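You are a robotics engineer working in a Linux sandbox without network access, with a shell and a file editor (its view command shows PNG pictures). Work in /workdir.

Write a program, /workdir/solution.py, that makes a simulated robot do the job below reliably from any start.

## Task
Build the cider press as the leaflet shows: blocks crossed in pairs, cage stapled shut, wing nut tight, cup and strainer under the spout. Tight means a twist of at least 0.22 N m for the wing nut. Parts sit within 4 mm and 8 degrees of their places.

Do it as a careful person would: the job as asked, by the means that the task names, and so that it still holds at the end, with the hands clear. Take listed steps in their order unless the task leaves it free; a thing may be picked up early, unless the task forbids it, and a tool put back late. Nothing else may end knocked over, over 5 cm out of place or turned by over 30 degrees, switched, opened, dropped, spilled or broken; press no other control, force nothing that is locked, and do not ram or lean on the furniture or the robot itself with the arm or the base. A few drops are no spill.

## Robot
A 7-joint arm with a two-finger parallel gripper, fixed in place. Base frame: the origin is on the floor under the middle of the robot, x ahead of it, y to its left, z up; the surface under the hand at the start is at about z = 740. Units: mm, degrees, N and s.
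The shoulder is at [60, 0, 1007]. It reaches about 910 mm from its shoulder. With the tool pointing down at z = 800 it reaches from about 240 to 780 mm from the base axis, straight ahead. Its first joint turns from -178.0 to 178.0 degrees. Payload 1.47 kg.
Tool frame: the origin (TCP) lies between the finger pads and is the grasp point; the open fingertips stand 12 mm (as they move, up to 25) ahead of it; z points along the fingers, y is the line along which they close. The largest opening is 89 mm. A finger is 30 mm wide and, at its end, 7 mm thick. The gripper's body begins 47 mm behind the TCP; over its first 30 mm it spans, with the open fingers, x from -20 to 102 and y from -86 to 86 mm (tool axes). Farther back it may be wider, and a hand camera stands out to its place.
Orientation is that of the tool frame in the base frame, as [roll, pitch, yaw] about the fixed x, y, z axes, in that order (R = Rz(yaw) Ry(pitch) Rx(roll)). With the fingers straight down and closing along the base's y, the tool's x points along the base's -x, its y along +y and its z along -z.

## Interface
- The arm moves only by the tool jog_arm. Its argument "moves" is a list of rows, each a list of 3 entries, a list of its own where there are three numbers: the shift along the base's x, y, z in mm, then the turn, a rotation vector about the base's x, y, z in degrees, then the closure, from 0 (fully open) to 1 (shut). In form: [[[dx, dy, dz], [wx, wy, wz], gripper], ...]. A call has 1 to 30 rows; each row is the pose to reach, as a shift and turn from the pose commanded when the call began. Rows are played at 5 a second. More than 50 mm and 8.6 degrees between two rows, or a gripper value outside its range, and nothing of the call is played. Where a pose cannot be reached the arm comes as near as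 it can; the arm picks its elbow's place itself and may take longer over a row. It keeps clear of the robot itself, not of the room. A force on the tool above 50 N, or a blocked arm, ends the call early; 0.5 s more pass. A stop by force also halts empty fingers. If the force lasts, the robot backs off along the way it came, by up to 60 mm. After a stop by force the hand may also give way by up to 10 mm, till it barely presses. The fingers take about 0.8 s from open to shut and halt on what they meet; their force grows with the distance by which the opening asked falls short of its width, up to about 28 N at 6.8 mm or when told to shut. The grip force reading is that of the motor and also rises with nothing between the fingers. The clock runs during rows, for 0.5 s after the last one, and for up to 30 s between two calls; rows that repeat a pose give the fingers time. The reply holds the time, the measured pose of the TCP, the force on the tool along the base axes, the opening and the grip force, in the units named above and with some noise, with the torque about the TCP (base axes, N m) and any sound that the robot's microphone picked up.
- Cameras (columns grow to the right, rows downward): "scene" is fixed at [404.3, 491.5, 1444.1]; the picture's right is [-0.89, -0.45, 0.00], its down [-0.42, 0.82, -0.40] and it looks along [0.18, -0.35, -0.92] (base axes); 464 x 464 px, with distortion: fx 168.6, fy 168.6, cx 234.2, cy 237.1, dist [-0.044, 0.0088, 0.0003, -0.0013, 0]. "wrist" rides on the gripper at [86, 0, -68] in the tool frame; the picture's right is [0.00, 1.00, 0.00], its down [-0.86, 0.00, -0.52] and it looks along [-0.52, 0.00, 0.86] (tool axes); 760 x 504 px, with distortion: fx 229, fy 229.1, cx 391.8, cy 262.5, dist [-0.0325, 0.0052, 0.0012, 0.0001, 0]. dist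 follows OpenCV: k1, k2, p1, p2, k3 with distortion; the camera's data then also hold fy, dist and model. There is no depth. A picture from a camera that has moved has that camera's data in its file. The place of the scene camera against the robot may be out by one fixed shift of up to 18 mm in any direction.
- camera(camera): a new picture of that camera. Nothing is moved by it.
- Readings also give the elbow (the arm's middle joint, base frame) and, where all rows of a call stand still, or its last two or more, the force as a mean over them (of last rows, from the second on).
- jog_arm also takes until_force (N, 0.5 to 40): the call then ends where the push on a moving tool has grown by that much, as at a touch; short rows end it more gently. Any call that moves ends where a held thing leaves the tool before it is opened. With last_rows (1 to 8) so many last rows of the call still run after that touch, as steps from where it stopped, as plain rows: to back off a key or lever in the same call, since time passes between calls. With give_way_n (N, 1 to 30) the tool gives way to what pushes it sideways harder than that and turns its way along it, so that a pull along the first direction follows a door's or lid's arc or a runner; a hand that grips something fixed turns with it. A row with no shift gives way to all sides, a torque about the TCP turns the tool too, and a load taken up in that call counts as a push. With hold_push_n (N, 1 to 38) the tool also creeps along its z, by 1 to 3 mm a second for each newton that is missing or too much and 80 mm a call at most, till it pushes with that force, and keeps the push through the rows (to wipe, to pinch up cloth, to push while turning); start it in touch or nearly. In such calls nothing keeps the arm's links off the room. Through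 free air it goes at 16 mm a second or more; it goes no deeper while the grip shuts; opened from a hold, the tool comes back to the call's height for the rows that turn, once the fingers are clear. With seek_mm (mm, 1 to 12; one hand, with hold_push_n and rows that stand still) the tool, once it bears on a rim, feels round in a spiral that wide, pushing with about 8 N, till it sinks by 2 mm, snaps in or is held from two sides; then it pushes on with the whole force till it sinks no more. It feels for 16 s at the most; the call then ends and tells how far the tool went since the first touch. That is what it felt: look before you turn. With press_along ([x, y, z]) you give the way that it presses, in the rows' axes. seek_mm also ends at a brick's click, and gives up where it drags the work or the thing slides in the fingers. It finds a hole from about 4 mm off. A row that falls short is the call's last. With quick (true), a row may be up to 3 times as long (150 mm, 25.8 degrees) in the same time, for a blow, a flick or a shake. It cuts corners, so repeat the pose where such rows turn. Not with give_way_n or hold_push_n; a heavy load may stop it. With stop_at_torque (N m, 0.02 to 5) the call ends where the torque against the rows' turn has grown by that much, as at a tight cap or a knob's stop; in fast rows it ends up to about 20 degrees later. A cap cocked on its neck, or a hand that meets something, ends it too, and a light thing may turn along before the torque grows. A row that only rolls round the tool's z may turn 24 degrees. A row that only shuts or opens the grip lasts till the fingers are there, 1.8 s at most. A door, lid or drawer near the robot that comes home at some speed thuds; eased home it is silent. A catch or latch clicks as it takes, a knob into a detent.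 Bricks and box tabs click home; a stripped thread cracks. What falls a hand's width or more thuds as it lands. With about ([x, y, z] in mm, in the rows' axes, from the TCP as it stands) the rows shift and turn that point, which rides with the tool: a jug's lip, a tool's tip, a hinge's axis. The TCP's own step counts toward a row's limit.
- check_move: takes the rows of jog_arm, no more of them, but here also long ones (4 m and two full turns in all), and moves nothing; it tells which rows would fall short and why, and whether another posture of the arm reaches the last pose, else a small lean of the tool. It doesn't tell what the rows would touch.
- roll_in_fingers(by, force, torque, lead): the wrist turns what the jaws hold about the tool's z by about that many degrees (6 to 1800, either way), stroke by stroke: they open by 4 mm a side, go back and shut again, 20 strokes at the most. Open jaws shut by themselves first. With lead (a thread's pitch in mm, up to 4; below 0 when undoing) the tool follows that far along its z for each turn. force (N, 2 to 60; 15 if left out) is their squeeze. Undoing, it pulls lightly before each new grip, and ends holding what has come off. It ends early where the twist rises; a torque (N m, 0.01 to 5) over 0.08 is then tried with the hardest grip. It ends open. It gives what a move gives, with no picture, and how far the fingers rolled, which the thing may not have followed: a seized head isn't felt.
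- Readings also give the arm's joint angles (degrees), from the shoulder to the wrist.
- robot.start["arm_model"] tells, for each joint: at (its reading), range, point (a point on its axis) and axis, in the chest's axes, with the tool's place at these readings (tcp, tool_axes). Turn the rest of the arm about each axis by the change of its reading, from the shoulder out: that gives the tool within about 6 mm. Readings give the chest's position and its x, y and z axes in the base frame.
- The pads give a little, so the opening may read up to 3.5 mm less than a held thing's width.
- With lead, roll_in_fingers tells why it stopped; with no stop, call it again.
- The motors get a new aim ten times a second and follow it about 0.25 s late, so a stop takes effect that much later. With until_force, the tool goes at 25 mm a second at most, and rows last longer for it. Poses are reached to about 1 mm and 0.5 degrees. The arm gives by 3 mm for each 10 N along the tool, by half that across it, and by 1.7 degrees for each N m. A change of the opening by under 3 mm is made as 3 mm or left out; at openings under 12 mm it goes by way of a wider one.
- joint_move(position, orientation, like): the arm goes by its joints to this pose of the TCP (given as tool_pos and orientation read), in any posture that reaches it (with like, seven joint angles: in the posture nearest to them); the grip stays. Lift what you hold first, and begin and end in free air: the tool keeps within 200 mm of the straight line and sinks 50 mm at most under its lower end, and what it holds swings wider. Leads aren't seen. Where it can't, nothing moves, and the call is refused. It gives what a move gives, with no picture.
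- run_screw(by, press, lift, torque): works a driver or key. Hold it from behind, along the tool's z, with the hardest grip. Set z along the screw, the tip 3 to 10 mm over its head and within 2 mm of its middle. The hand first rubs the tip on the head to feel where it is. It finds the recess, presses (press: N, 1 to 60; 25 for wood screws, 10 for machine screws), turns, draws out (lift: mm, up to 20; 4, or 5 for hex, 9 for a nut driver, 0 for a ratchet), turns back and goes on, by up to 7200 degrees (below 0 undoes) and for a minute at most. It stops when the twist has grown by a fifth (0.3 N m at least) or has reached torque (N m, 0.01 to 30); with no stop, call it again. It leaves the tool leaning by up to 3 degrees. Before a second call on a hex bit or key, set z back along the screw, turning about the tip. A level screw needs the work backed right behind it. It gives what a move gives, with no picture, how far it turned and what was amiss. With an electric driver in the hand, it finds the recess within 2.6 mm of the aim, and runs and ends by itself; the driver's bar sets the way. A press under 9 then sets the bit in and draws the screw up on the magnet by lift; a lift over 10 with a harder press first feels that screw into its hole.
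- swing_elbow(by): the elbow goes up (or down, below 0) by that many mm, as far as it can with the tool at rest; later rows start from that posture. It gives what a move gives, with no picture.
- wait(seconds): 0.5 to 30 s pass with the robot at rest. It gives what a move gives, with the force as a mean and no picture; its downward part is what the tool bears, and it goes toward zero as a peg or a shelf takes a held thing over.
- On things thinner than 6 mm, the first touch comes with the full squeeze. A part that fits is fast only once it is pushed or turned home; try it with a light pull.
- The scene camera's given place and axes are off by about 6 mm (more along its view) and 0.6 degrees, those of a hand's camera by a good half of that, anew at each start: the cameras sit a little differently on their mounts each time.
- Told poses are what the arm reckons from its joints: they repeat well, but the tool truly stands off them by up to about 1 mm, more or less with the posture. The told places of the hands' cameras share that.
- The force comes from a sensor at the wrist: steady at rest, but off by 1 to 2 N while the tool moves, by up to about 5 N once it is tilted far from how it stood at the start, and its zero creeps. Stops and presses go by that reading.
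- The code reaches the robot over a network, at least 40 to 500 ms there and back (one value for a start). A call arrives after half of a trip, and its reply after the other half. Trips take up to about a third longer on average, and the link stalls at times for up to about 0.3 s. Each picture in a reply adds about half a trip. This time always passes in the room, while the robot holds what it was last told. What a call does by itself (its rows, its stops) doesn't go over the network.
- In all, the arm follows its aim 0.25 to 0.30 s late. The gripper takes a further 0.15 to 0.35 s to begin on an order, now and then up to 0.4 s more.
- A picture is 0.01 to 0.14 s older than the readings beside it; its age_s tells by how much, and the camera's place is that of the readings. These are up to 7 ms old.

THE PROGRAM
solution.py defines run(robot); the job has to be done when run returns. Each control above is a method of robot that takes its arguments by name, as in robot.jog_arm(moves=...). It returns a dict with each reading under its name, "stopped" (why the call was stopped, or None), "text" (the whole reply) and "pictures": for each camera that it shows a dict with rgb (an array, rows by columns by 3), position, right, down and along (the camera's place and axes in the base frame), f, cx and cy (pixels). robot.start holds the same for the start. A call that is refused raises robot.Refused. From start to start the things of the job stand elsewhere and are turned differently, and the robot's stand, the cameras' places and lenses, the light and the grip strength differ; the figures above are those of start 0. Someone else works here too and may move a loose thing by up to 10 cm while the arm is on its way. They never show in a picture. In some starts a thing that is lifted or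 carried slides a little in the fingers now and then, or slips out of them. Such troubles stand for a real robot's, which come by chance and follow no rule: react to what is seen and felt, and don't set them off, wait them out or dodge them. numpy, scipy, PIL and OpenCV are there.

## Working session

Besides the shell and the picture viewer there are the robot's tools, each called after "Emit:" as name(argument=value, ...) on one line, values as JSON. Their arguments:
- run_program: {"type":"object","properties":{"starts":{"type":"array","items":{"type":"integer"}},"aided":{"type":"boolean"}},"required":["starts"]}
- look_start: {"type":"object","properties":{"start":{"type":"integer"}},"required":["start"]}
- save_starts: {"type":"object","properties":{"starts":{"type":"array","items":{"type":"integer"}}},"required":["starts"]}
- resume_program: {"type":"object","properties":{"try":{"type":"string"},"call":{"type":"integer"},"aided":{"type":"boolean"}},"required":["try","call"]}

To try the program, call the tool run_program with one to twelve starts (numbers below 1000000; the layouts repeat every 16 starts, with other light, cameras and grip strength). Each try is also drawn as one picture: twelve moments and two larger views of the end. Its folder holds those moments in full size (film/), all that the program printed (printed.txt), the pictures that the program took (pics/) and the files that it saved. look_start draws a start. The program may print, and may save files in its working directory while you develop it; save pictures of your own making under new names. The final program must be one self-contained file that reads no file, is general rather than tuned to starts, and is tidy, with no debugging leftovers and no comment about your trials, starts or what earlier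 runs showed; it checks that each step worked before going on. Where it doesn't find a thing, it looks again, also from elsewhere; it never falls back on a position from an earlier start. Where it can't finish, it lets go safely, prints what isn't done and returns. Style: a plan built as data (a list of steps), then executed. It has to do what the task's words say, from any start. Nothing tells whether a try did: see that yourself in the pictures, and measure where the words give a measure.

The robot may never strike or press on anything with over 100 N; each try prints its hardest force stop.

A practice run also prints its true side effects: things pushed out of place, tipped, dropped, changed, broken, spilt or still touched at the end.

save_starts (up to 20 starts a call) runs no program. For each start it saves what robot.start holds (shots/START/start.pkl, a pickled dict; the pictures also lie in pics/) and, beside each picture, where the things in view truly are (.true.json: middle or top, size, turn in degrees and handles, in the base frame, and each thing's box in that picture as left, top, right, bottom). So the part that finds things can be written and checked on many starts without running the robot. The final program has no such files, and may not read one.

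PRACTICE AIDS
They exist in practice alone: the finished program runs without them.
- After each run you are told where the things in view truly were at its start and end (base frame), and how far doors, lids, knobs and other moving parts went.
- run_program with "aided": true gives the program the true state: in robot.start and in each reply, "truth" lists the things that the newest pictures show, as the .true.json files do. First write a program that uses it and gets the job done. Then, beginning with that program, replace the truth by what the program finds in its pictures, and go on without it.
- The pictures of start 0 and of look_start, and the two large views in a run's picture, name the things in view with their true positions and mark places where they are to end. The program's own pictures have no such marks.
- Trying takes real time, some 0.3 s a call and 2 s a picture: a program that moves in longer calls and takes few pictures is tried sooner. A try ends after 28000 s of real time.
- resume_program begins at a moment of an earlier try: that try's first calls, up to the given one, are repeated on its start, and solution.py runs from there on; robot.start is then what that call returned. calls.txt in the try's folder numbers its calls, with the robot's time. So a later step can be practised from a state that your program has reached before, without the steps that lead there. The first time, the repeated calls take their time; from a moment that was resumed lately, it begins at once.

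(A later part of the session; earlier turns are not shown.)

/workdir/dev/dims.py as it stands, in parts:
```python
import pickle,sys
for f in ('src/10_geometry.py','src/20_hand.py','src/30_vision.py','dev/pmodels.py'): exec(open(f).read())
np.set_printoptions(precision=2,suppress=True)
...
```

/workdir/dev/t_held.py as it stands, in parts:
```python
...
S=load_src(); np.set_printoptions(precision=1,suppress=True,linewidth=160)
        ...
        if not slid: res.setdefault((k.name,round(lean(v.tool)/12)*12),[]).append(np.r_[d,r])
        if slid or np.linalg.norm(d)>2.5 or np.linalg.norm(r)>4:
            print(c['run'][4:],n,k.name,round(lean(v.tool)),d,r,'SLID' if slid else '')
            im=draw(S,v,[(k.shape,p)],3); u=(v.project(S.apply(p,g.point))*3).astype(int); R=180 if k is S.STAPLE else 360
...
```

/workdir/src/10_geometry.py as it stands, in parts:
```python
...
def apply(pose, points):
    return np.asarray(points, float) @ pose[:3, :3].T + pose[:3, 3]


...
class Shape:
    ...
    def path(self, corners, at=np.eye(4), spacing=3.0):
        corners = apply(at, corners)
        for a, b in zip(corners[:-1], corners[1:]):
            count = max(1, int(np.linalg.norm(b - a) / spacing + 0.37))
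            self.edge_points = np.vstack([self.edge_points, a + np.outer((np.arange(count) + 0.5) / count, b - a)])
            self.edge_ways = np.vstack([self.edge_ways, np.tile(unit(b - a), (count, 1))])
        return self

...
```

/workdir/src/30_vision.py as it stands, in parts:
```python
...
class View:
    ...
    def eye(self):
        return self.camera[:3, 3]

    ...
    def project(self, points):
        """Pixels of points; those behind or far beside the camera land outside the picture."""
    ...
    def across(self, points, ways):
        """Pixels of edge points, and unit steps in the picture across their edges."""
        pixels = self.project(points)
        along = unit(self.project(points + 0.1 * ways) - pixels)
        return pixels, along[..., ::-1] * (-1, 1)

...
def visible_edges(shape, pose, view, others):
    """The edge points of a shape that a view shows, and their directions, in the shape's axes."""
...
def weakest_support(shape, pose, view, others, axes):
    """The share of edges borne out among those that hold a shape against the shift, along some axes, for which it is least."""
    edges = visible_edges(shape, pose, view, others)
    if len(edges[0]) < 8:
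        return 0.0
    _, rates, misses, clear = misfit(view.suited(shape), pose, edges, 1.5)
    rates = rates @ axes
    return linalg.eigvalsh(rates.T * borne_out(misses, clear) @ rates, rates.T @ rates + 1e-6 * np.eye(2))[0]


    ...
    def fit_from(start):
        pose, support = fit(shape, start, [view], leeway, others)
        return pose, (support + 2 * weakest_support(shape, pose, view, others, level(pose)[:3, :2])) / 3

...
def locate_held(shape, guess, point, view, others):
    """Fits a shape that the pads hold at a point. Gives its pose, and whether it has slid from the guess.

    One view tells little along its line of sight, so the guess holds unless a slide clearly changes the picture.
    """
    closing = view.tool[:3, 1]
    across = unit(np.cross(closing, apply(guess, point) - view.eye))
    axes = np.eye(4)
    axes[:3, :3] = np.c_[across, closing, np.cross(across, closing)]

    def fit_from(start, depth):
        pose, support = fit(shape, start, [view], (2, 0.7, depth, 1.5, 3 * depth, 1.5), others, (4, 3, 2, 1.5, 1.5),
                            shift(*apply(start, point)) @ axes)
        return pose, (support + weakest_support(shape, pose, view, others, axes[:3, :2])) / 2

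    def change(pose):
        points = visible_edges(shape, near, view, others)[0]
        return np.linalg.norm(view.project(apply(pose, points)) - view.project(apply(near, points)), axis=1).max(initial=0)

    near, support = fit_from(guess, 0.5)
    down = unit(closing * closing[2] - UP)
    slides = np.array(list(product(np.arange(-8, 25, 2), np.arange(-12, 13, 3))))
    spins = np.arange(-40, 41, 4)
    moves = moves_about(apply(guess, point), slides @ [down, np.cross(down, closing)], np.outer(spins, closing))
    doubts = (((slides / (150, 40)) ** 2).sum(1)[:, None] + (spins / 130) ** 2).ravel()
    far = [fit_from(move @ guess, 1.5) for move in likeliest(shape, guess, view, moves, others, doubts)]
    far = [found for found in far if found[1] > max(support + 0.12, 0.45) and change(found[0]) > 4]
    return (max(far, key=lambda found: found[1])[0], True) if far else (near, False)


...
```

View /workdir/view/h0.png

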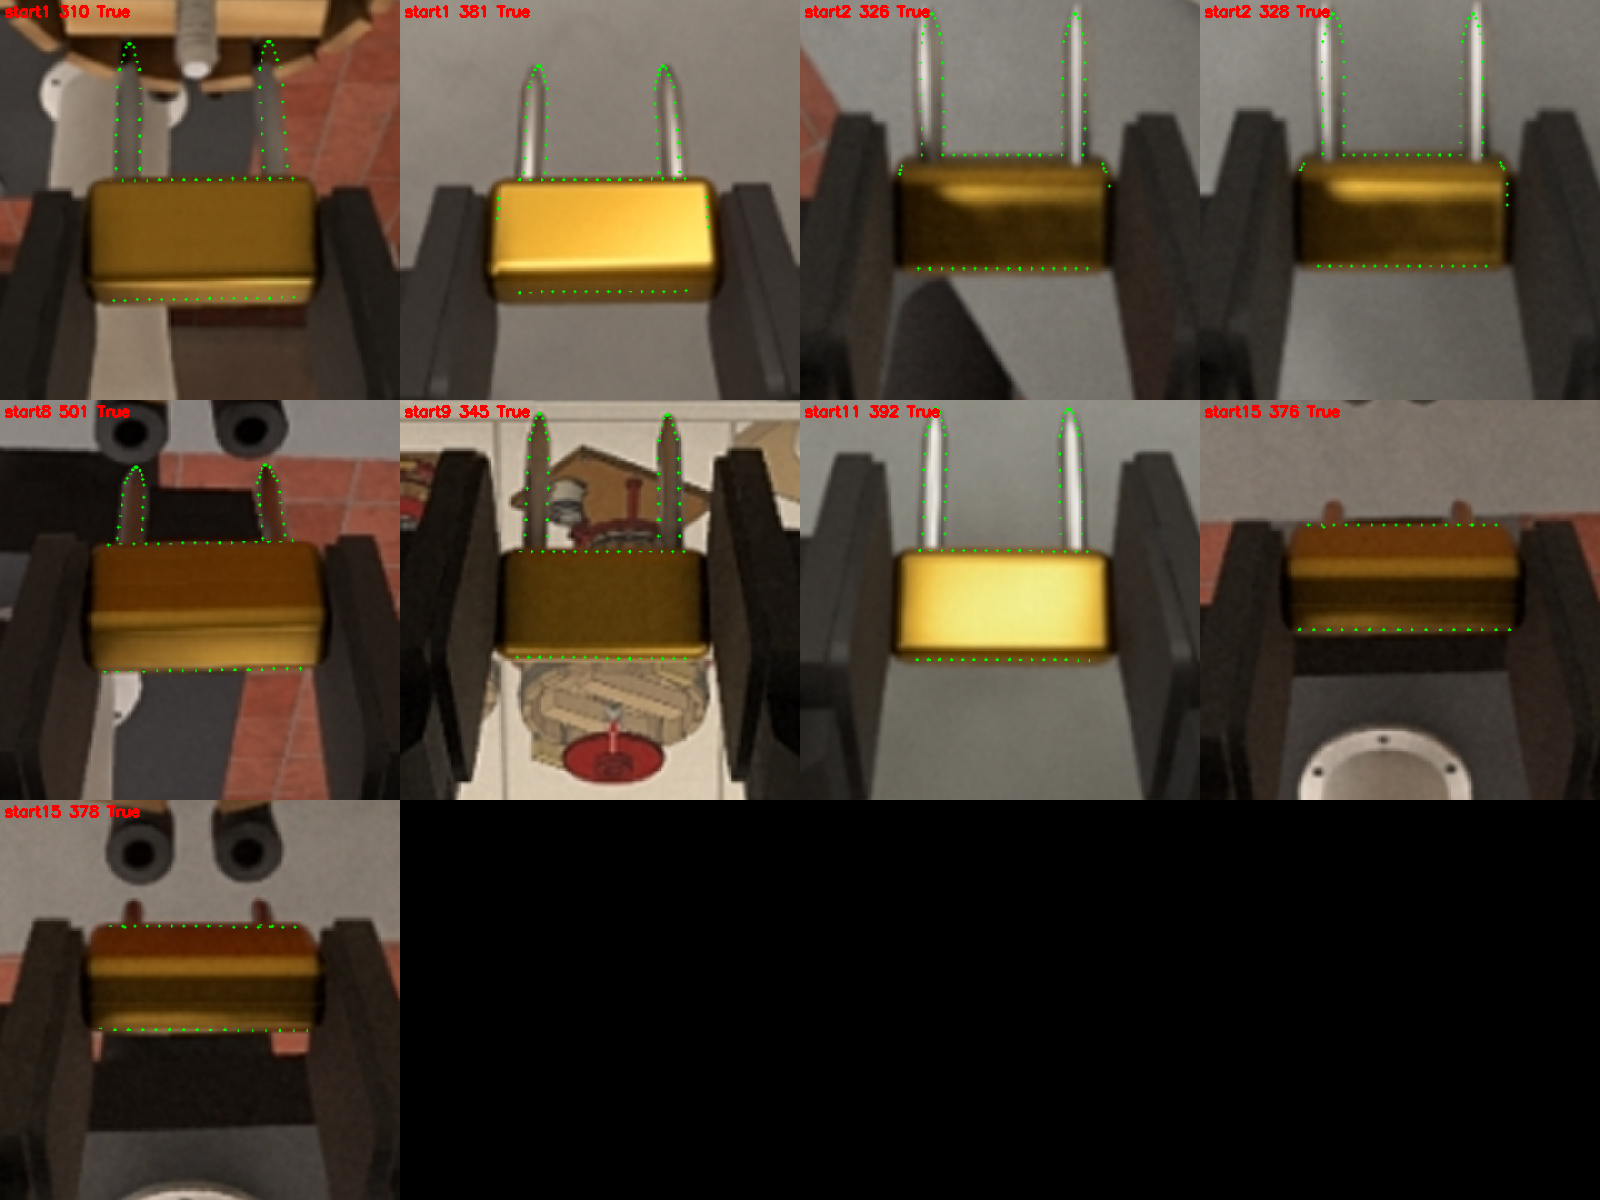

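```bash
cd /workdir; python3 - <<'E'
import sys; sys.path.insert(0,'dev'); from sub import sub
V='src/30_vision.py'
sub(V,"1e-6 * np.eye(2))[0]","1e-6 * np.eye(axes.shape[1]))[0]")
sub(V,'''        return pose, (support + weakest_support(shape, pose, view, others, axes[:3, :2])) / 2

    def change(pose):
        points = visible_edges(shape, near, view, others)[0]
        return np.linalg.norm(view.project(apply(pose, points)) - view.project(apply(near, points)), axis=1).max(initial=0)

    near, support = fit_from(guess, 0.5)
''','''        return pose, (support + 3 * weakest_support(shape, pose, view, others, across[:, None])) / 4

    near, support = fit_from(guess, 0.5)
    global DBG; DBG=[support,0]
''')
sub(V,'''    far = [found for found in far if found[1] > max(support + 0.12, 0.45) and change(found[0]) > 4]
''','''    DBG[1]=max([f[1] for f in far],default=0)
    far = [found for found in far if found[1] > max(support + 0.2, 0.5)]
''')
sub('dev/t_held.py',"if slid or np.linalg.norm(d)>2.5 or np.linalg.norm(r)>4:","if slid or np.linalg.norm(d)>2.5 or np.linalg.norm(r)>3 or S.DBG[0]<0.5 or S.DBG[1]>S.DBG[0]+0.13:")
sub('dev/t_held.py',"'SLID' if slid else '')","'SLID' if slid else '','%.2f %.2f'%tuple(S.DBG))")
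E
export OMP_NUM_THREADS=1 OPENBLAS_NUM_THREADS=1; for k in staple all; do (python3 dev/t_held.py $k 0 > /tmp/o1.txt 2>&1 & sleep 1; python3 dev/t_held.py $k 1 > /tmp/o2.txt 2>&1; wait); cat /tmp/o1.txt /tmp/o2.txt | grep -v "^('staple"; done
```

```text
start0 265 staple 40 [-3.9  0.1  4.3] [ 0.2  3.7 -0.3] SLID 0.71 0.97
start0 305 staple 20 [-0.2  0.  -0.1] [0.5 0.3 0.3]  0.72 0.90
start0 347 staple 40 [-0.2 -0.  -0.1] [ 0.1  0.6 -0.2]  0.84 0.97
start1 272 staple 0 [-3.2 -0.3  3.6] [-0.   6.4 -0.5] SLID 0.59 0.86
start1 274 staple 5 [ 0.1 -0.3  0.3] [-0.1  1.1 -0.3]  0.67 0.85
start1 310 staple 24 [-1.4 -0.2  2.9] [ 0.3  5.9 -0.3] SLID 0.59 0.94
start1 376 staple 24 [-0.5 -0.1  1. ] [ 0.2  2.7 -0.1] SLID 0.60 0.95
start1 378 staple 25 [-1.6  0.1  2.8] [-0.   5.2  0. ] SLID 0.49 0.72
start1 381 staple -36 [-3.6 -0.2  4.5] [0.1 3.9 0.1] SLID 0.61 0.97
start1 419 staple 24 [-1.6 -0.2  2.9] [ 0.4  4.4 -0.1] SLID 0.72 0.93
start1 424 staple -36 [-3.2 -0.3  4.6] [ 0.5  3.9 -0. ] SLID 0.72 0.96
start1 466 staple 35 [-0.3 -0.2  0.3] [-0.4 11.5  0.5] SLID 0.67 0.96
start1 468 staple 38 [-2.8 -0.2  2.1] [-0.5  3.2  0.4] SLID 0.73 1.00
start1 471 staple -43 [-5.   0.3  4.2] [-0.5  3.7  0.4] SLID 0.64 0.94
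start2 326 staple -20 [-5.3 -0.1  7. ] [-0.  -4.6 -0. ] SLID 0.44 0.82
start2 328 staple -28 [-0.7  0.3 -0.7] [ 0.2 -0.1 -0. ]  0.38 0.56
start2 366 staple 0 [-6.4 -0.2  3.9] [-0.1  5.9  0. ] SLID 0.64 0.93
start2 368 staple 0 [-6.5 -0.   3.5] [ 0.1  7.2 -0. ] SLID 0.65 0.96
start2 426 staple 35 [-2.2 -0.2  2. ] [ 0.2  7.6 -0.3] SLID 0.75 0.98
start2 428 staple -44 [-3.1 -0.   2.9] [ 0.3  8.5 -0.3] SLID 0.58 0.94
start2 430 staple -41 [-3.3  0.2  2.9] [ 0.3  7.7 -0.1] SLID 0.51 0.83
start3 305 staple 35 [-3.9 -0.3  5.2] [ 0.3  9.5 -0.4] SLID 0.39 0.96
start3 307 staple 39 [-3.6 -0.3  4.9] [ 0.4  8.6 -0.5] SLID 0.60 0.96
start3 374 staple 40 [ 0.3 -0.3  0.4] [ 0.1 -0.3 -0.2]  0.59 0.76
start3 376 staple 45 [-1.9 -0.4  2.4] [ 0.   5.7 -0. ] SLID 0.63 0.85
start3 381 staple -45 [-2.9 -0.4  3.4] [ 0.2  4.  -0.4] SLID 0.56 0.89
start4 344 staple -42 [-11.9  -0.3   8.4] [-0.2  0.9  0.1] SLID 0.48 0.79
start4 346 staple -43 [-10.7   0.5   7. ] [-0.6 -3.6  0.5] SLID 0.46 0.79
start4 382 staple -12 [-4.4 -0.3  6.8] [-0.1  5.4 -0. ] SLID 0.74 0.96
start4 384 staple -11 [-4.8 -0.1  7.2] [0.1 6.1 0.2] SLID 0.70 0.92
start4 388 staple -10 [-5.1 -0.  10.9] [-0.3 19.  -0.1] SLID 0.61 0.87
start5 347 staple -36 [0. 0. 0.] [0. 0. 0.]  0.00 0.00
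start5 349 staple -41 [0. 0. 0.] [0. 0. 0.]  0.00 0.00
start5 353 staple -40 [0. 0. 0.] [0. 0. 0.]  0.00 0.00
start6 281 staple 24 [1.1 0.3 0.8] [-0.6  1.4  0.1]  0.71 0.91
start6 283 staple 0 [-0.3  0.3  4.1] [-0.2  1.2  0. ] SLID 0.63 0.97
start6 285 staple -4 [-0.8  0.   4.9] [-0.2  1.4  0.1] SLID 0.60 0.96
start6 338 staple 40 [-3.6 -0.   3.6] [ 0.2  8.3 -0.1] SLID 0.75 0.98
start6 427 staple 46 [-2.  -0.2  1.9] [ 0.2 -7.1 -0.2] SLID 0.69 0.92
start6 430 staple -50 [ 0.6 -0.4  0.7] [ 0.3 -0.  -0.4]  0.77 0.92
start6 480 staple 24 [-0.6 -0.1 -0.7] [-0.4  0.4  0.1]  0.78 0.94
start6 547 staple -39 [-0.5  0.4 -0.4] [-0.3  0.5  0.4]  0.76 0.90
start8 307 staple 37 [-3.2  0.   4.5] [-0.1  9.9  0.1] SLID 0.68 0.99
start8 355 staple -2 [-3.8  0.1  1.7] [ 0.   1.3 -0.1] SLID 0.63 0.90
start8 415 staple 0 [-3.6  0.   3.8] [-0.7  2.1  0.4] SLID 0.63 0.95
start8 490 staple 0 [-3.1  0.1  4.5] [-0.2 -2.1  0.3] SLID 0.54 0.94
start8 492 staple -2 [-0.4  0.   0.8] [-0.4 -5.6  0.2] SLID 0.62 0.98
start9 343 staple 35 [-4.5 -0.   2.9] [-0.2 10.2  0.1] SLID 0.64 0.99
start9 345 staple 38 [-1.2 -0.  -1. ] [-0.2  2.   0.1] SLID 0.49 0.91
start9 349 staple 38 [-1.1  0.1 -1.1] [-0.2  3.3  0.2] SLID 0.63 0.92
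start9 404 staple 38 [0.3 0.1 0.4] [-0.2  0.5  0.2]  0.81 0.99
start9 450 staple 35 [-0.7  0.1 -1.4] [-0.2  1.6  0.1] SLID 0.68 0.99
start9 454 staple -44 [-0.8  0.1 -0.8] [ 0.1  0.5 -0.1]  0.73 0.88
start9 516 staple 38 [-0.3  0.   0.5] [-0.1  5.   0.2] SLID 0.70 0.99
start11 344 staple -51 [-4.4 -0.3  4. ] [ 0.4  1.8 -0.4] SLID 0.58 0.87
start11 390 staple -43 [-5.   0.1  6.1] [-0.2 11.8  0.2] SLID 0.69 0.98
start11 392 staple -38 [-4.2 -0.   5.1] [-0.3 11.1  0.3] SLID 0.50 0.88
start15 300 staple 38 [ 0.8 -0.   2.1] [ 0.1  4.1 -0.2] SLID 0.57 0.94
start15 338 staple 0 [-8.6 -0.2  7.7] [ 0.2 -6.2  0.3] SLID 0.61 0.89
start15 376 staple -12 [-0.2 -0.2 -0.2] [ 0.4 -1.3 -0.3]  0.78 0.91
start15 378 staple -8 [-0.5 -0.2 -0.3] [ 0.3 -1.6  0. ]  0.77 0.91
start0 327 staple -43 [-4.4 -0.1  5.4] [ 0.4 -1.  -0.2] SLID 0.54 0.92
start0 363 staple -12 [-0.7  0.   0. ] [0.1 4.7 0.1] SLID 0.74 0.99
start0 369 staple -15 [-0.5  0.1 -0.4] [-0.2 -0.8  0. ]  0.67 0.86
start1 292 staple 35 [ 2.  -0.1  2.4] [-0.7 -0.4  0.7]  1.00 0.69
start1 294 staple 34 [ 1.9 -0.   4.9] [-0.6  8.9  0.6] SLID 0.16 0.95
start1 360 staple 38 [ 0.5 -0.2  0.7] [-0.2  0.3  0.1]  0.73 0.89
start1 401 staple 40 [ 0.9 -0.1  0.9] [ 0.5  0.7 -0.6]  0.78 0.95
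start1 448 staple 9 [ 0.2 -0.1  0.5] [0.1 0.6 0. ]  0.66 0.83
start2 305 staple 40 [-0.3 -0.2 -0.2] [-0.  -0.3 -0. ]  0.69 0.84
start2 307 staple 45 [-2.8 -0.1  2.1] [ 0.2  6.8 -0. ] SLID 0.77 0.99
start2 310 staple -42 [-6.3  0.1  5.7] [ 0.3  8.6 -0.3] SLID 0.59 0.83
start2 346 staple 35 [-2.5 -0.   1.9] [-0.1  6.   0.1] SLID 0.64 0.97
start2 348 staple 37 [-2.4 -0.   1.8] [-0.2  5.1  0.1] SLID 0.68 0.96
start2 406 staple -41 [-7.8  0.2  8.7] [-0.   9.5  0.1] SLID 0.57 0.82
start2 408 staple -42 [-5.  -0.2  5.9] [-0.2  6.   0.1] SLID 0.45 0.87
start3 285 staple 0 [-6.5 -0.2  6.1] [-0.  -3.8  0.2] SLID 0.60 0.86
start3 287 staple 2 [-8.9  0.   8.2] [-0.1 -5.8  0.1] SLID 0.61 0.84
start3 323 staple 0 [-5.8 -0.1  6.9] [ 0.6  8.9 -0.1] SLID 0.70 0.93
start3 325 staple 2 [-6.   0.4  7.4] [-0.4  7.4 -0.4] SLID 0.58 0.90
start3 329 staple 3 [-2.8  0.   4.4] [-0.4  5.3  0. ] SLID 0.62 0.85
start3 403 staple -2 [-0.8  0.4 -0.7] [-0.2  0.6  0. ]  0.79 0.92
start4 320 staple 0 [-6.2  0.1  6.9] [-0.2 12.4  0. ] SLID 0.62 0.89
start4 322 staple -1 [-3.6 -0.3  3.6] [ 0.3 24.   0.2] SLID 0.61 0.92
start4 366 staple 37 [-2.3  0.1  1.7] [-0.2  9.1  0.2] SLID 0.63 0.94
start6 265 staple 38 [-3.5 -0.1  4.8] [ 0.3  8.7 -0.2] SLID 0.73 0.98
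start6 314 staple 3 [ 0.2 -0.3  0.3] [-0.2  0.  -0.3]  0.80 0.99
start6 354 staple 24 [ 0.   0.3 -0.2] [-0.9  0.2  0.3]  0.82 0.97
start6 356 staple 27 [-4.2  0.   7.6] [-0.2 20.4  0.1] SLID 0.70 0.95
start6 401 staple 24 [2.1 0.3 1.8] [-1.   0.4  0.2]  0.84 0.97
start6 403 staple 22 [ 4.2 -0.   1. ] [-0.4 17.   0. ] SLID 0.26 0.91
start6 452 staple 36 [ 1.5 -0.   1.6] [ 0.1  0.7 -0.1]  0.65 0.85
start6 456 staple 47 [ 0.1 -0.1  3.7] [-0.   5.3  0.1] SLID 0.46 0.99
start6 565 staple 45 [ 1.3 -0.2 -0.1] [-0.1  0.1  0. ] SLID 0.77 0.99
start6 567 staple 46 [ 0.3 -0.1  0.5] [ 0.1 -0.1 -0.1]  0.79 0.92
start8 281 staple 0 [-5.9 -0.   6.6] [ 0.  -7.9  0.1] SLID 0.66 0.87
start8 283 staple 5 [-5.6  0.   6.4] [ 0.1 -6.7  0.1] SLID 0.66 0.88
start8 331 staple -12 [0.5 0.  0.2] [ 0.   1.7 -0. ]  0.69 0.86
start8 333 staple -12 [ 0.5  0.  -1.8] [ 0.8  7.4 -0.4] SLID 0.68 0.91
start8 397 staple 35 [-3.7  0.   5.1] [-0.7  8.9  0.6] SLID 0.63 0.97
start8 399 staple 37 [-3.2 -0.1  4.6] [-0.8  7.9  0.6] SLID 0.62 0.98
start8 472 staple 35 [ 1.3 -0.1 -0.6] [ 0.   2.  -0.1] SLID 0.67 0.99
start8 474 staple 38 [-1.6 -0.1  3.3] [ 0.1  7.2 -0.1] SLID 0.73 0.99
start9 306 staple 35 [0.1 0.  0.1] [ 0.1  0.6 -0. ]  0.81 0.97
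start9 308 staple 39 [-0.1 -0.   0. ] [ 0.1  0.4 -0. ]  0.84 0.99
start9 378 staple 0 [-5.6 -0.   4.1] [ 0.2 -4.4  0. ] SLID 0.59 0.95
start9 380 staple -2 [-5.7  0.   4.1] [ 0.3 -3.8 -0. ] SLID 0.60 0.95
start9 428 staple -12 [-4.1  0.2  5.1] [-0.7 -1.9  0.6] SLID 0.57 0.91
start9 494 staple -45 [-7.4 -0.2  3.6] [ 0.1 -5.  -0.1] SLID 0.60 0.83
start11 274 staple -2 [-0.6  0.4 -0.5] [-0.1  0.3 -0.1]  0.79 0.96
start11 366 staple -20 [-3.2 -0.2  1.6] [-0.1 -8.5 -0.1] SLID 0.51 0.87
start11 368 staple -24 [-3.  -0.2  1.2] [ -0.1 -11.1   0.1] SLID 0.52 0.91
start15 354 staple 35 [-2.7 -0.1  2. ] [ 0.5  4.5 -0.4] SLID 0.74 0.96
start15 360 staple 38 [-2.3 -0.3  1.6] [ 0.3  4.5 -0.3] SLID 0.73 0.93
start0 40 drain disc 41 [-1.5  0.2  0.4] [0.  0.1 0. ] SLID 0.52 0.92
start2 163 block 12 [-2.9 -0.2  1.7] [ 0.   0.2 -0.1] SLID 0.74 0.96
start3 63 half-moon board 13 [-0.4 -0.5 -0.1] [0.3 0.6 0.2]  0.48 0.46
start3 219 block -12 [-0.4 -0.1  1.2] [-0.2 -0.3  0.4] SLID 0.76 0.97
start4 111 block 12 [-2.8 -0.3  2.2] [-0.1 -0.  -0.3] SLID 0.73 0.99
start5 166 block 12 [-4.   0.1  3.2] [ 0.  -1.3  0.1] SLID 0.71 0.95
start5 168 block 11 [-0.3 -0.1 -0.2] [-0.2 -0.2  0. ]  0.73 0.86
start6 141 block 12 [-2.3 -0.2  0.9] [ 0.1 -0.2  0.2] SLID 0.72 0.98
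start11 101 block 12 [-0.4 -0.1 -0.3] [-0.1 -0.4  0.1]  0.76 0.92
('block', -48) 2 [-0.1 -0.1  0.  -0.2 -0.4  0.2] [0.  0.  0.  0.  0.1 0. ]
('block', -24) 2 [ 0.3  0.1  0.3  0.  -0.3  0.2] [0.  0.  0.  0.  0.1 0.1]
('block', -12) 33 [-0.1 -0.  -0.1 -0.1 -0.   0.1] [0.2 0.1 0.3 0.1 0.3 0.2]
('block', 12) 28 [-0.3 -0.2 -0.3 -0.  -0.1  0.1] [0.2 0.1 0.2 0.1 0.3 0.2]
('cage half', -24) 4 [0.  0.7 0.4 0.3 0.3 1. ] [0.2 0.2 0.4 0.  0.5 0.2]
('cage half', -12) 6 [0.3 0.1 0.  0.4 0.  0.2] [0.4 0.7 0.1 0.6 0.2 0.8]
('cage half', 0) 10 [-0.   0.3  0.5 -0.1 -0.2 -0.1] [0.3 0.6 0.3 0.2 0.3 0.2]
('cage half', 12) 6 [-0.3 -0.3  0.2 -0.2 -0.1  0.6] [0.4 0.7 0.1 0.6 0.4 0.8]
('cup', 12) 6 [ 0.2 -0.1 -0.1  0.2  0.2 -0. ] [0.1 0.2 0.2 0.1 0.3 0.1]
('drain disc', 36) 9 [-0.1 -0.   0.2  0.1  0.4 -0.1] [0.5 0.1 0.5 0.2 0.3 0.1]
('half-moon board', -12) 4 [-0.2  0.1 -0.3  0.1 -0.4  0.1] [0.1 0.1 0.2 0.3 0.1 0.2]
('half-moon board', 12) 20 [-0.4 -0.1 -0.4  0.1  0.4  0.3] [0.2 0.2 0.2 0.3 0.5 0.2]
('half-moon board', 24) 2 [-0.2 -0.2 -0.2 -0.4  0.2  0.1] [0.  0.  0.1 0.1 0.  0.1]
('washer', 0) 6 [-0.1  0.1 -0.1 -0.1  0.1 -0. ] [0.2 0.1 0.3 0.1 0.5 0. ]
start1 101 block 12 [-1.7 -0.4 -0.2] [-0.4  0.1 -0.2] SLID 0.67 0.98
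start2 40 drain disc 41 [-1.5 -0.1 -0.1] [-0.2  0.2  0.2] SLID 0.46 0.89
start2 42 drain disc 41 [-1.6 -0.2 -0. ] [-0.2  0.1  0.1] SLID 0.42 0.90
start3 121 block -12 [-0.1 -0.2  0.1] [-0.4 -0.3  0.4]  0.75 0.93
start3 161 block -11 [ 0.5 -0.1  0.6] [-0.1 -0.2  0.2]  0.59 0.78
start3 201 block -12 [-0.8 -0.   0.8] [-0.1  0.3  0.2] SLID 0.59 0.97
start3 239 cage half 0 [-0.6 -1.1  9.1] [ 0.   0.2 -0.1] SLID 0.30 0.67
start3 241 cage half 0 [-0.6 -1.   9.1] [ 0.1  0.2 -0.2] SLID 0.27 0.66
start3 245 cage half 1 [-0.8 -0.9 12.1] [-0.2  0.2 -0.3] SLID 0.36 0.67
start5 101 block 12 [-0.2 -0.1  1.7] [ 0.1  8.  -0.1] SLID 0.55 0.82
start5 103 block 20 [-0.1  0.   1.6] [ 0.2  8.  -0. ] SLID 0.33 0.83
start5 141 block 12 [-4.2  0.5  3.9] [ 0.4 -1.8  0.5] SLID 0.72 0.94
start5 146 block 0 [-0.4 -0.1 -0.2] [-0.1 -0.2  0.3]  0.72 0.85
start5 195 block 12 [-3.7  0.1  4.3] [ 0.1 -1.2 -0.1] SLID 0.71 0.95
start5 197 block 11 [ 0.4 -0.2  0.4] [ 0.   0.  -0.2]  0.72 0.90
start5 275 cage half 24 [ 2.3 -0.6  3.6] [-0.7  0.5  1.5] SLID 0.27 0.72
start5 277 cage half 24 [ 2.3 -0.5  3.7] [-0.6  0.5  1.5] SLID 0.28 0.71
start6 40 drain disc 41 [-1.5  0.1  0.6] [-0.3  0.6  0.3] SLID 0.48 0.91
start6 42 drain disc 42 [-1.5  0.1  0.6] [-0.3  0.6  0.3] SLID 0.50 0.92
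start6 83 half-moon board 17 [1.4 0.1 1.7] [-0.4  9.   0.6] SLID 0.46 0.75
start8 119 block 12 [-0.3  0.1 -0.2] [-0.1  0.2 -0.2]  0.85 1.00
start9 40 drain disc 41 [-1.4  0.2  0.1] [-0.2  0.5  0.1] SLID 0.60 0.91
start9 42 drain disc 41 [-1.4  0.2  0.1] [-0.1  0.5  0.2] SLID 0.50 0.95
start9 172 block 11 [-0.5  0.1 -0.4] [0.1 1.3 0.3]  0.81 0.96
start9 212 block -48 [-1.4 -0.   5.2] [ 0.1 -1.1 -0.2] SLID 0.14 1.00
start9 214 block -49 [-0.6  0.   4.9] [ 0.2 -0.8 -0.2] SLID 0.14 1.00
start11 172 block 12 [-0.1 -0.2 -0. ] [-0.   0.1  0.2]  0.72 0.90
start15 192 block 12 [-1.9  0.1  2.3] [ 0.3 -0.4  0.1] SLID 0.76 0.96
('block', -48) 2 [-0.2 -0.2 -0.1 -0.4 -0.5  0.1] [0.1 0.  0.1 0.1 0.2 0.1]
('block', -36) 2 [-0.3 -0.1 -0.2 -0.1 -0.5  0. ] [0.  0.  0.  0.1 0.  0. ]
('block', -12) 21 [-0.  -0.   0.1 -0.  -0.1  0. ] [0.3 0.1 0.2 0.2 0.3 0.2]
('block', 0) 1 [-0.4 -0.1 -0.2 -0.1 -0.2  0.3] [0. 0. 0. 0. 0. 0.]
('block', 12) 33 [-0.2 -0.1 -0.2 -0.1  0.2  0.1] [0.3 0.1 0.3 0.1 0.6 0.2]
('block', 24) 2 [-0.8  0.1 -0.6  0.2 -0.   0.2] [0. 0. 0. 0. 0. 0.]
('cage half', -12) 2 [-0.4 -0.7 -0.2 -0.4 -0.  -1.2] [0. 0. 0. 0. 0. 0.]
('cage half', 0) 16 [-0.2 -0.5  0.1  0.   0.   0. ] [0.2 0.7 0.3 0.2 0.2 0.2]
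('drain disc', 36) 6 [-0.3 -0.1  0.2 -0.1  0.6  0.1] [0.3 0.  0.1 0.1 0.1 0.1]
('half-moon board', -48) 2 [ 0.2 -0.1  0.3 -0.4 -0.3  0.1] [0.  0.  0.  0.  0.1 0.1]
('half-moon board', -12) 6 [-0.1  0.1  0.2  0.3 -0.9  0.1] [0.3 0.1 0.2 0.3 0.8 0.4]
('half-moon board', 0) 2 [-0.  -0.2  0.2 -0.   0.3 -0.1] [0.1 0.1 0.  0.  0.1 0.1]
('half-moon board', 12) 11 [-0.3 -0.1 -0.2 -0.1  0.3  0.1] [0.3 0.2 0.2 0.5 0.4 0.4]
('pressure plate', 0) 6 [-0.1 -0.  -0.1 -0.4  0.1 -0. ] [0.1 0.1 0.1 0.2 0.2 0. ]
('strainer', 12) 6 [-0.  -0.1  0.1  0.1 -0.1 -0. ] [0.1 0.2 0.1 0.2 0.2 0. ]
('wing nut', 0) 4 [-0.2  0.   0.  -0.   0.1  0.1] [0.1 0.1 0.1 0.1 0.3 0.2]
('wing nut', 12) 2 [-0.2 -0.  -0.1 -0.1  0.4  0.3] [0.1 0.1 0.  0.1 0.2 0. ]
```

```bash
cd /workdir && ls -la . src dev && wc -l src/*.py
```

```text
.:
total 144
drwxr-xr-x 12 agent agent  4096 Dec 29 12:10 .
drwxr-xr-x 22 root  root   4096 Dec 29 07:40 ..
drwxr-xr-x  2 agent agent  4096 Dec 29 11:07 __pycache__
drwxr-xr-x  2 agent agent  4096 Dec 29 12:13 dev
drwxr-xr-x  2 agent agent  4096 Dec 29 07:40 pics
drwxr-xr-x 41 agent agent  4096 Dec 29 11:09 runs
drwxr-xr-x 18 agent agent  4096 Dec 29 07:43 shots
-rw-r--r--  1 agent agent 90142 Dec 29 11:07 solution.py
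drwxr-xr-x  2 agent agent  4096 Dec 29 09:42 src
drwxr-xr-x  2 agent agent  4096 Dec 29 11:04 src_009
drwxr-xr-x  2 agent agent  4096 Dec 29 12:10 src_014
drwxr-xr-x  3 agent agent  4096 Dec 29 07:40 start0
drwxr-xr-x  2 agent agent  4096 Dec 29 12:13 view

dev:
total 200
drwxr-xr-x  2 agent agent  4096 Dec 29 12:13 .
drwxr-xr-x 12 agent agent  4096 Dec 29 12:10 ..
-rw-r--r--  1 agent agent  2996 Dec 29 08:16 ba.py
-rw-r--r--  1 agent agent  1622 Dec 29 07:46 base.py
-rwxr-xr-x  1 agent agent   163 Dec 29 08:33 build.sh
-rw-r--r--  1 agent agent   176 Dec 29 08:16 cal0.npy
-rw-r--r--  1 agent agent  3189 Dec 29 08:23 cam.py
-rw-r--r--  1 agent agent 60782 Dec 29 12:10 cases014.pkl
-rw-r--r--  1 agent agent   656 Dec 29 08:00 crop.py
-rw-r--r--  1 agent agent   916 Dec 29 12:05 crops.py
-rw-r--r--  1 agent agent  4449 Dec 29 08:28 dims.py
-rw-r--r--  1 agent agent   796 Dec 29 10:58 exp_refuse.py
-rw-r--r--  1 agent agent  1699 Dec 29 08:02 kin.py
-rw-r--r--  1 agent agent   688 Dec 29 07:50 leaf.py
-rw-r--r--  1 agent agent  5081 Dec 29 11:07 log.py
-rw-r--r--  1 agent agent   746 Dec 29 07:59 mont.py
-rwxr-xr-x  1 agent agent   196 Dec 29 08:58 par.sh
-rw-r--r--  1 agent agent  4960 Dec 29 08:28 pmodels.py
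-rw-r--r--  1 agent agent  1097 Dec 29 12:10 staple_cases.py
-rw-r--r--  1 agent agent   151 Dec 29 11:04 sub.py
-rw-r--r--  1 agent agent  1382 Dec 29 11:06 t_12.py
-rw-r--r--  1 agent agent  1306 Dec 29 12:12 t_a.py
-rw-r--r--  1 agent agent   720 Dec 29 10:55 t_b.py
-rw-r--r--  1 agent agent  2386 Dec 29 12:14 t_held.py
-rw-r--r--  1 agent agent   984 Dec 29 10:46 t_nut.py
-rw-r--r--  1 agent agent  2580 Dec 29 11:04 t_plan.py
-rw-r--r--  1 agent agent   860 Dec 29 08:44 t_press.py
-rw-r--r--  1 agent agent  1098 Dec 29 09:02 t_scene.py
-rw-r--r--  1 agent agent  1682 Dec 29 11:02 t_sup.py
-rw-r--r--  1 agent agent   976 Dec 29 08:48 t_survey.py
-rw-r--r--  1 agent agent  1279 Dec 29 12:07 t_wall.py
-rw-r--r--  1 agent agent  3091 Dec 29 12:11 util.py
-rw-r--r--  1 agent agent  1091 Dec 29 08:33 x_survey.py

src:
total 116
drwxr-xr-x  2 agent agent  4096 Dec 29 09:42 .
drwxr-xr-x 12 agent agent  4096 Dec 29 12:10 ..
-rw-r--r--  1 agent agent  8610 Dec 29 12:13 10_geometry.py
-rw-r--r--  1 agent agent  4016 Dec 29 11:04 20_hand.py
-rw-r--r--  1 agent agent  9441 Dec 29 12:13 25_parts.py
-rw-r--r--  1 agent agent 17857 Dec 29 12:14 30_vision.py
-rw-r--r--  1 agent agent  4643 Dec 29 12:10 35_scene.py
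-rw-r--r--  1 agent agent  9501 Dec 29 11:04 40_arm.py
-rw-r--r--  1 agent agent 12563 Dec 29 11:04 50_plan.py
-rw-r--r--  1 agent agent  1753 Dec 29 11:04 55_steps.py
-rw-r--r--  1 agent agent 19957 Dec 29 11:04 60_build.py
  202 src/10_geometry.py
   96 src/20_hand.py
  189 src/25_parts.py
  333 src/30_vision.py
   89 src/35_scene.py
  190 src/40_arm.py
  247 src/50_plan.py
   37 src/55_steps.py
  402 src/60_build.py
 1785 total
```

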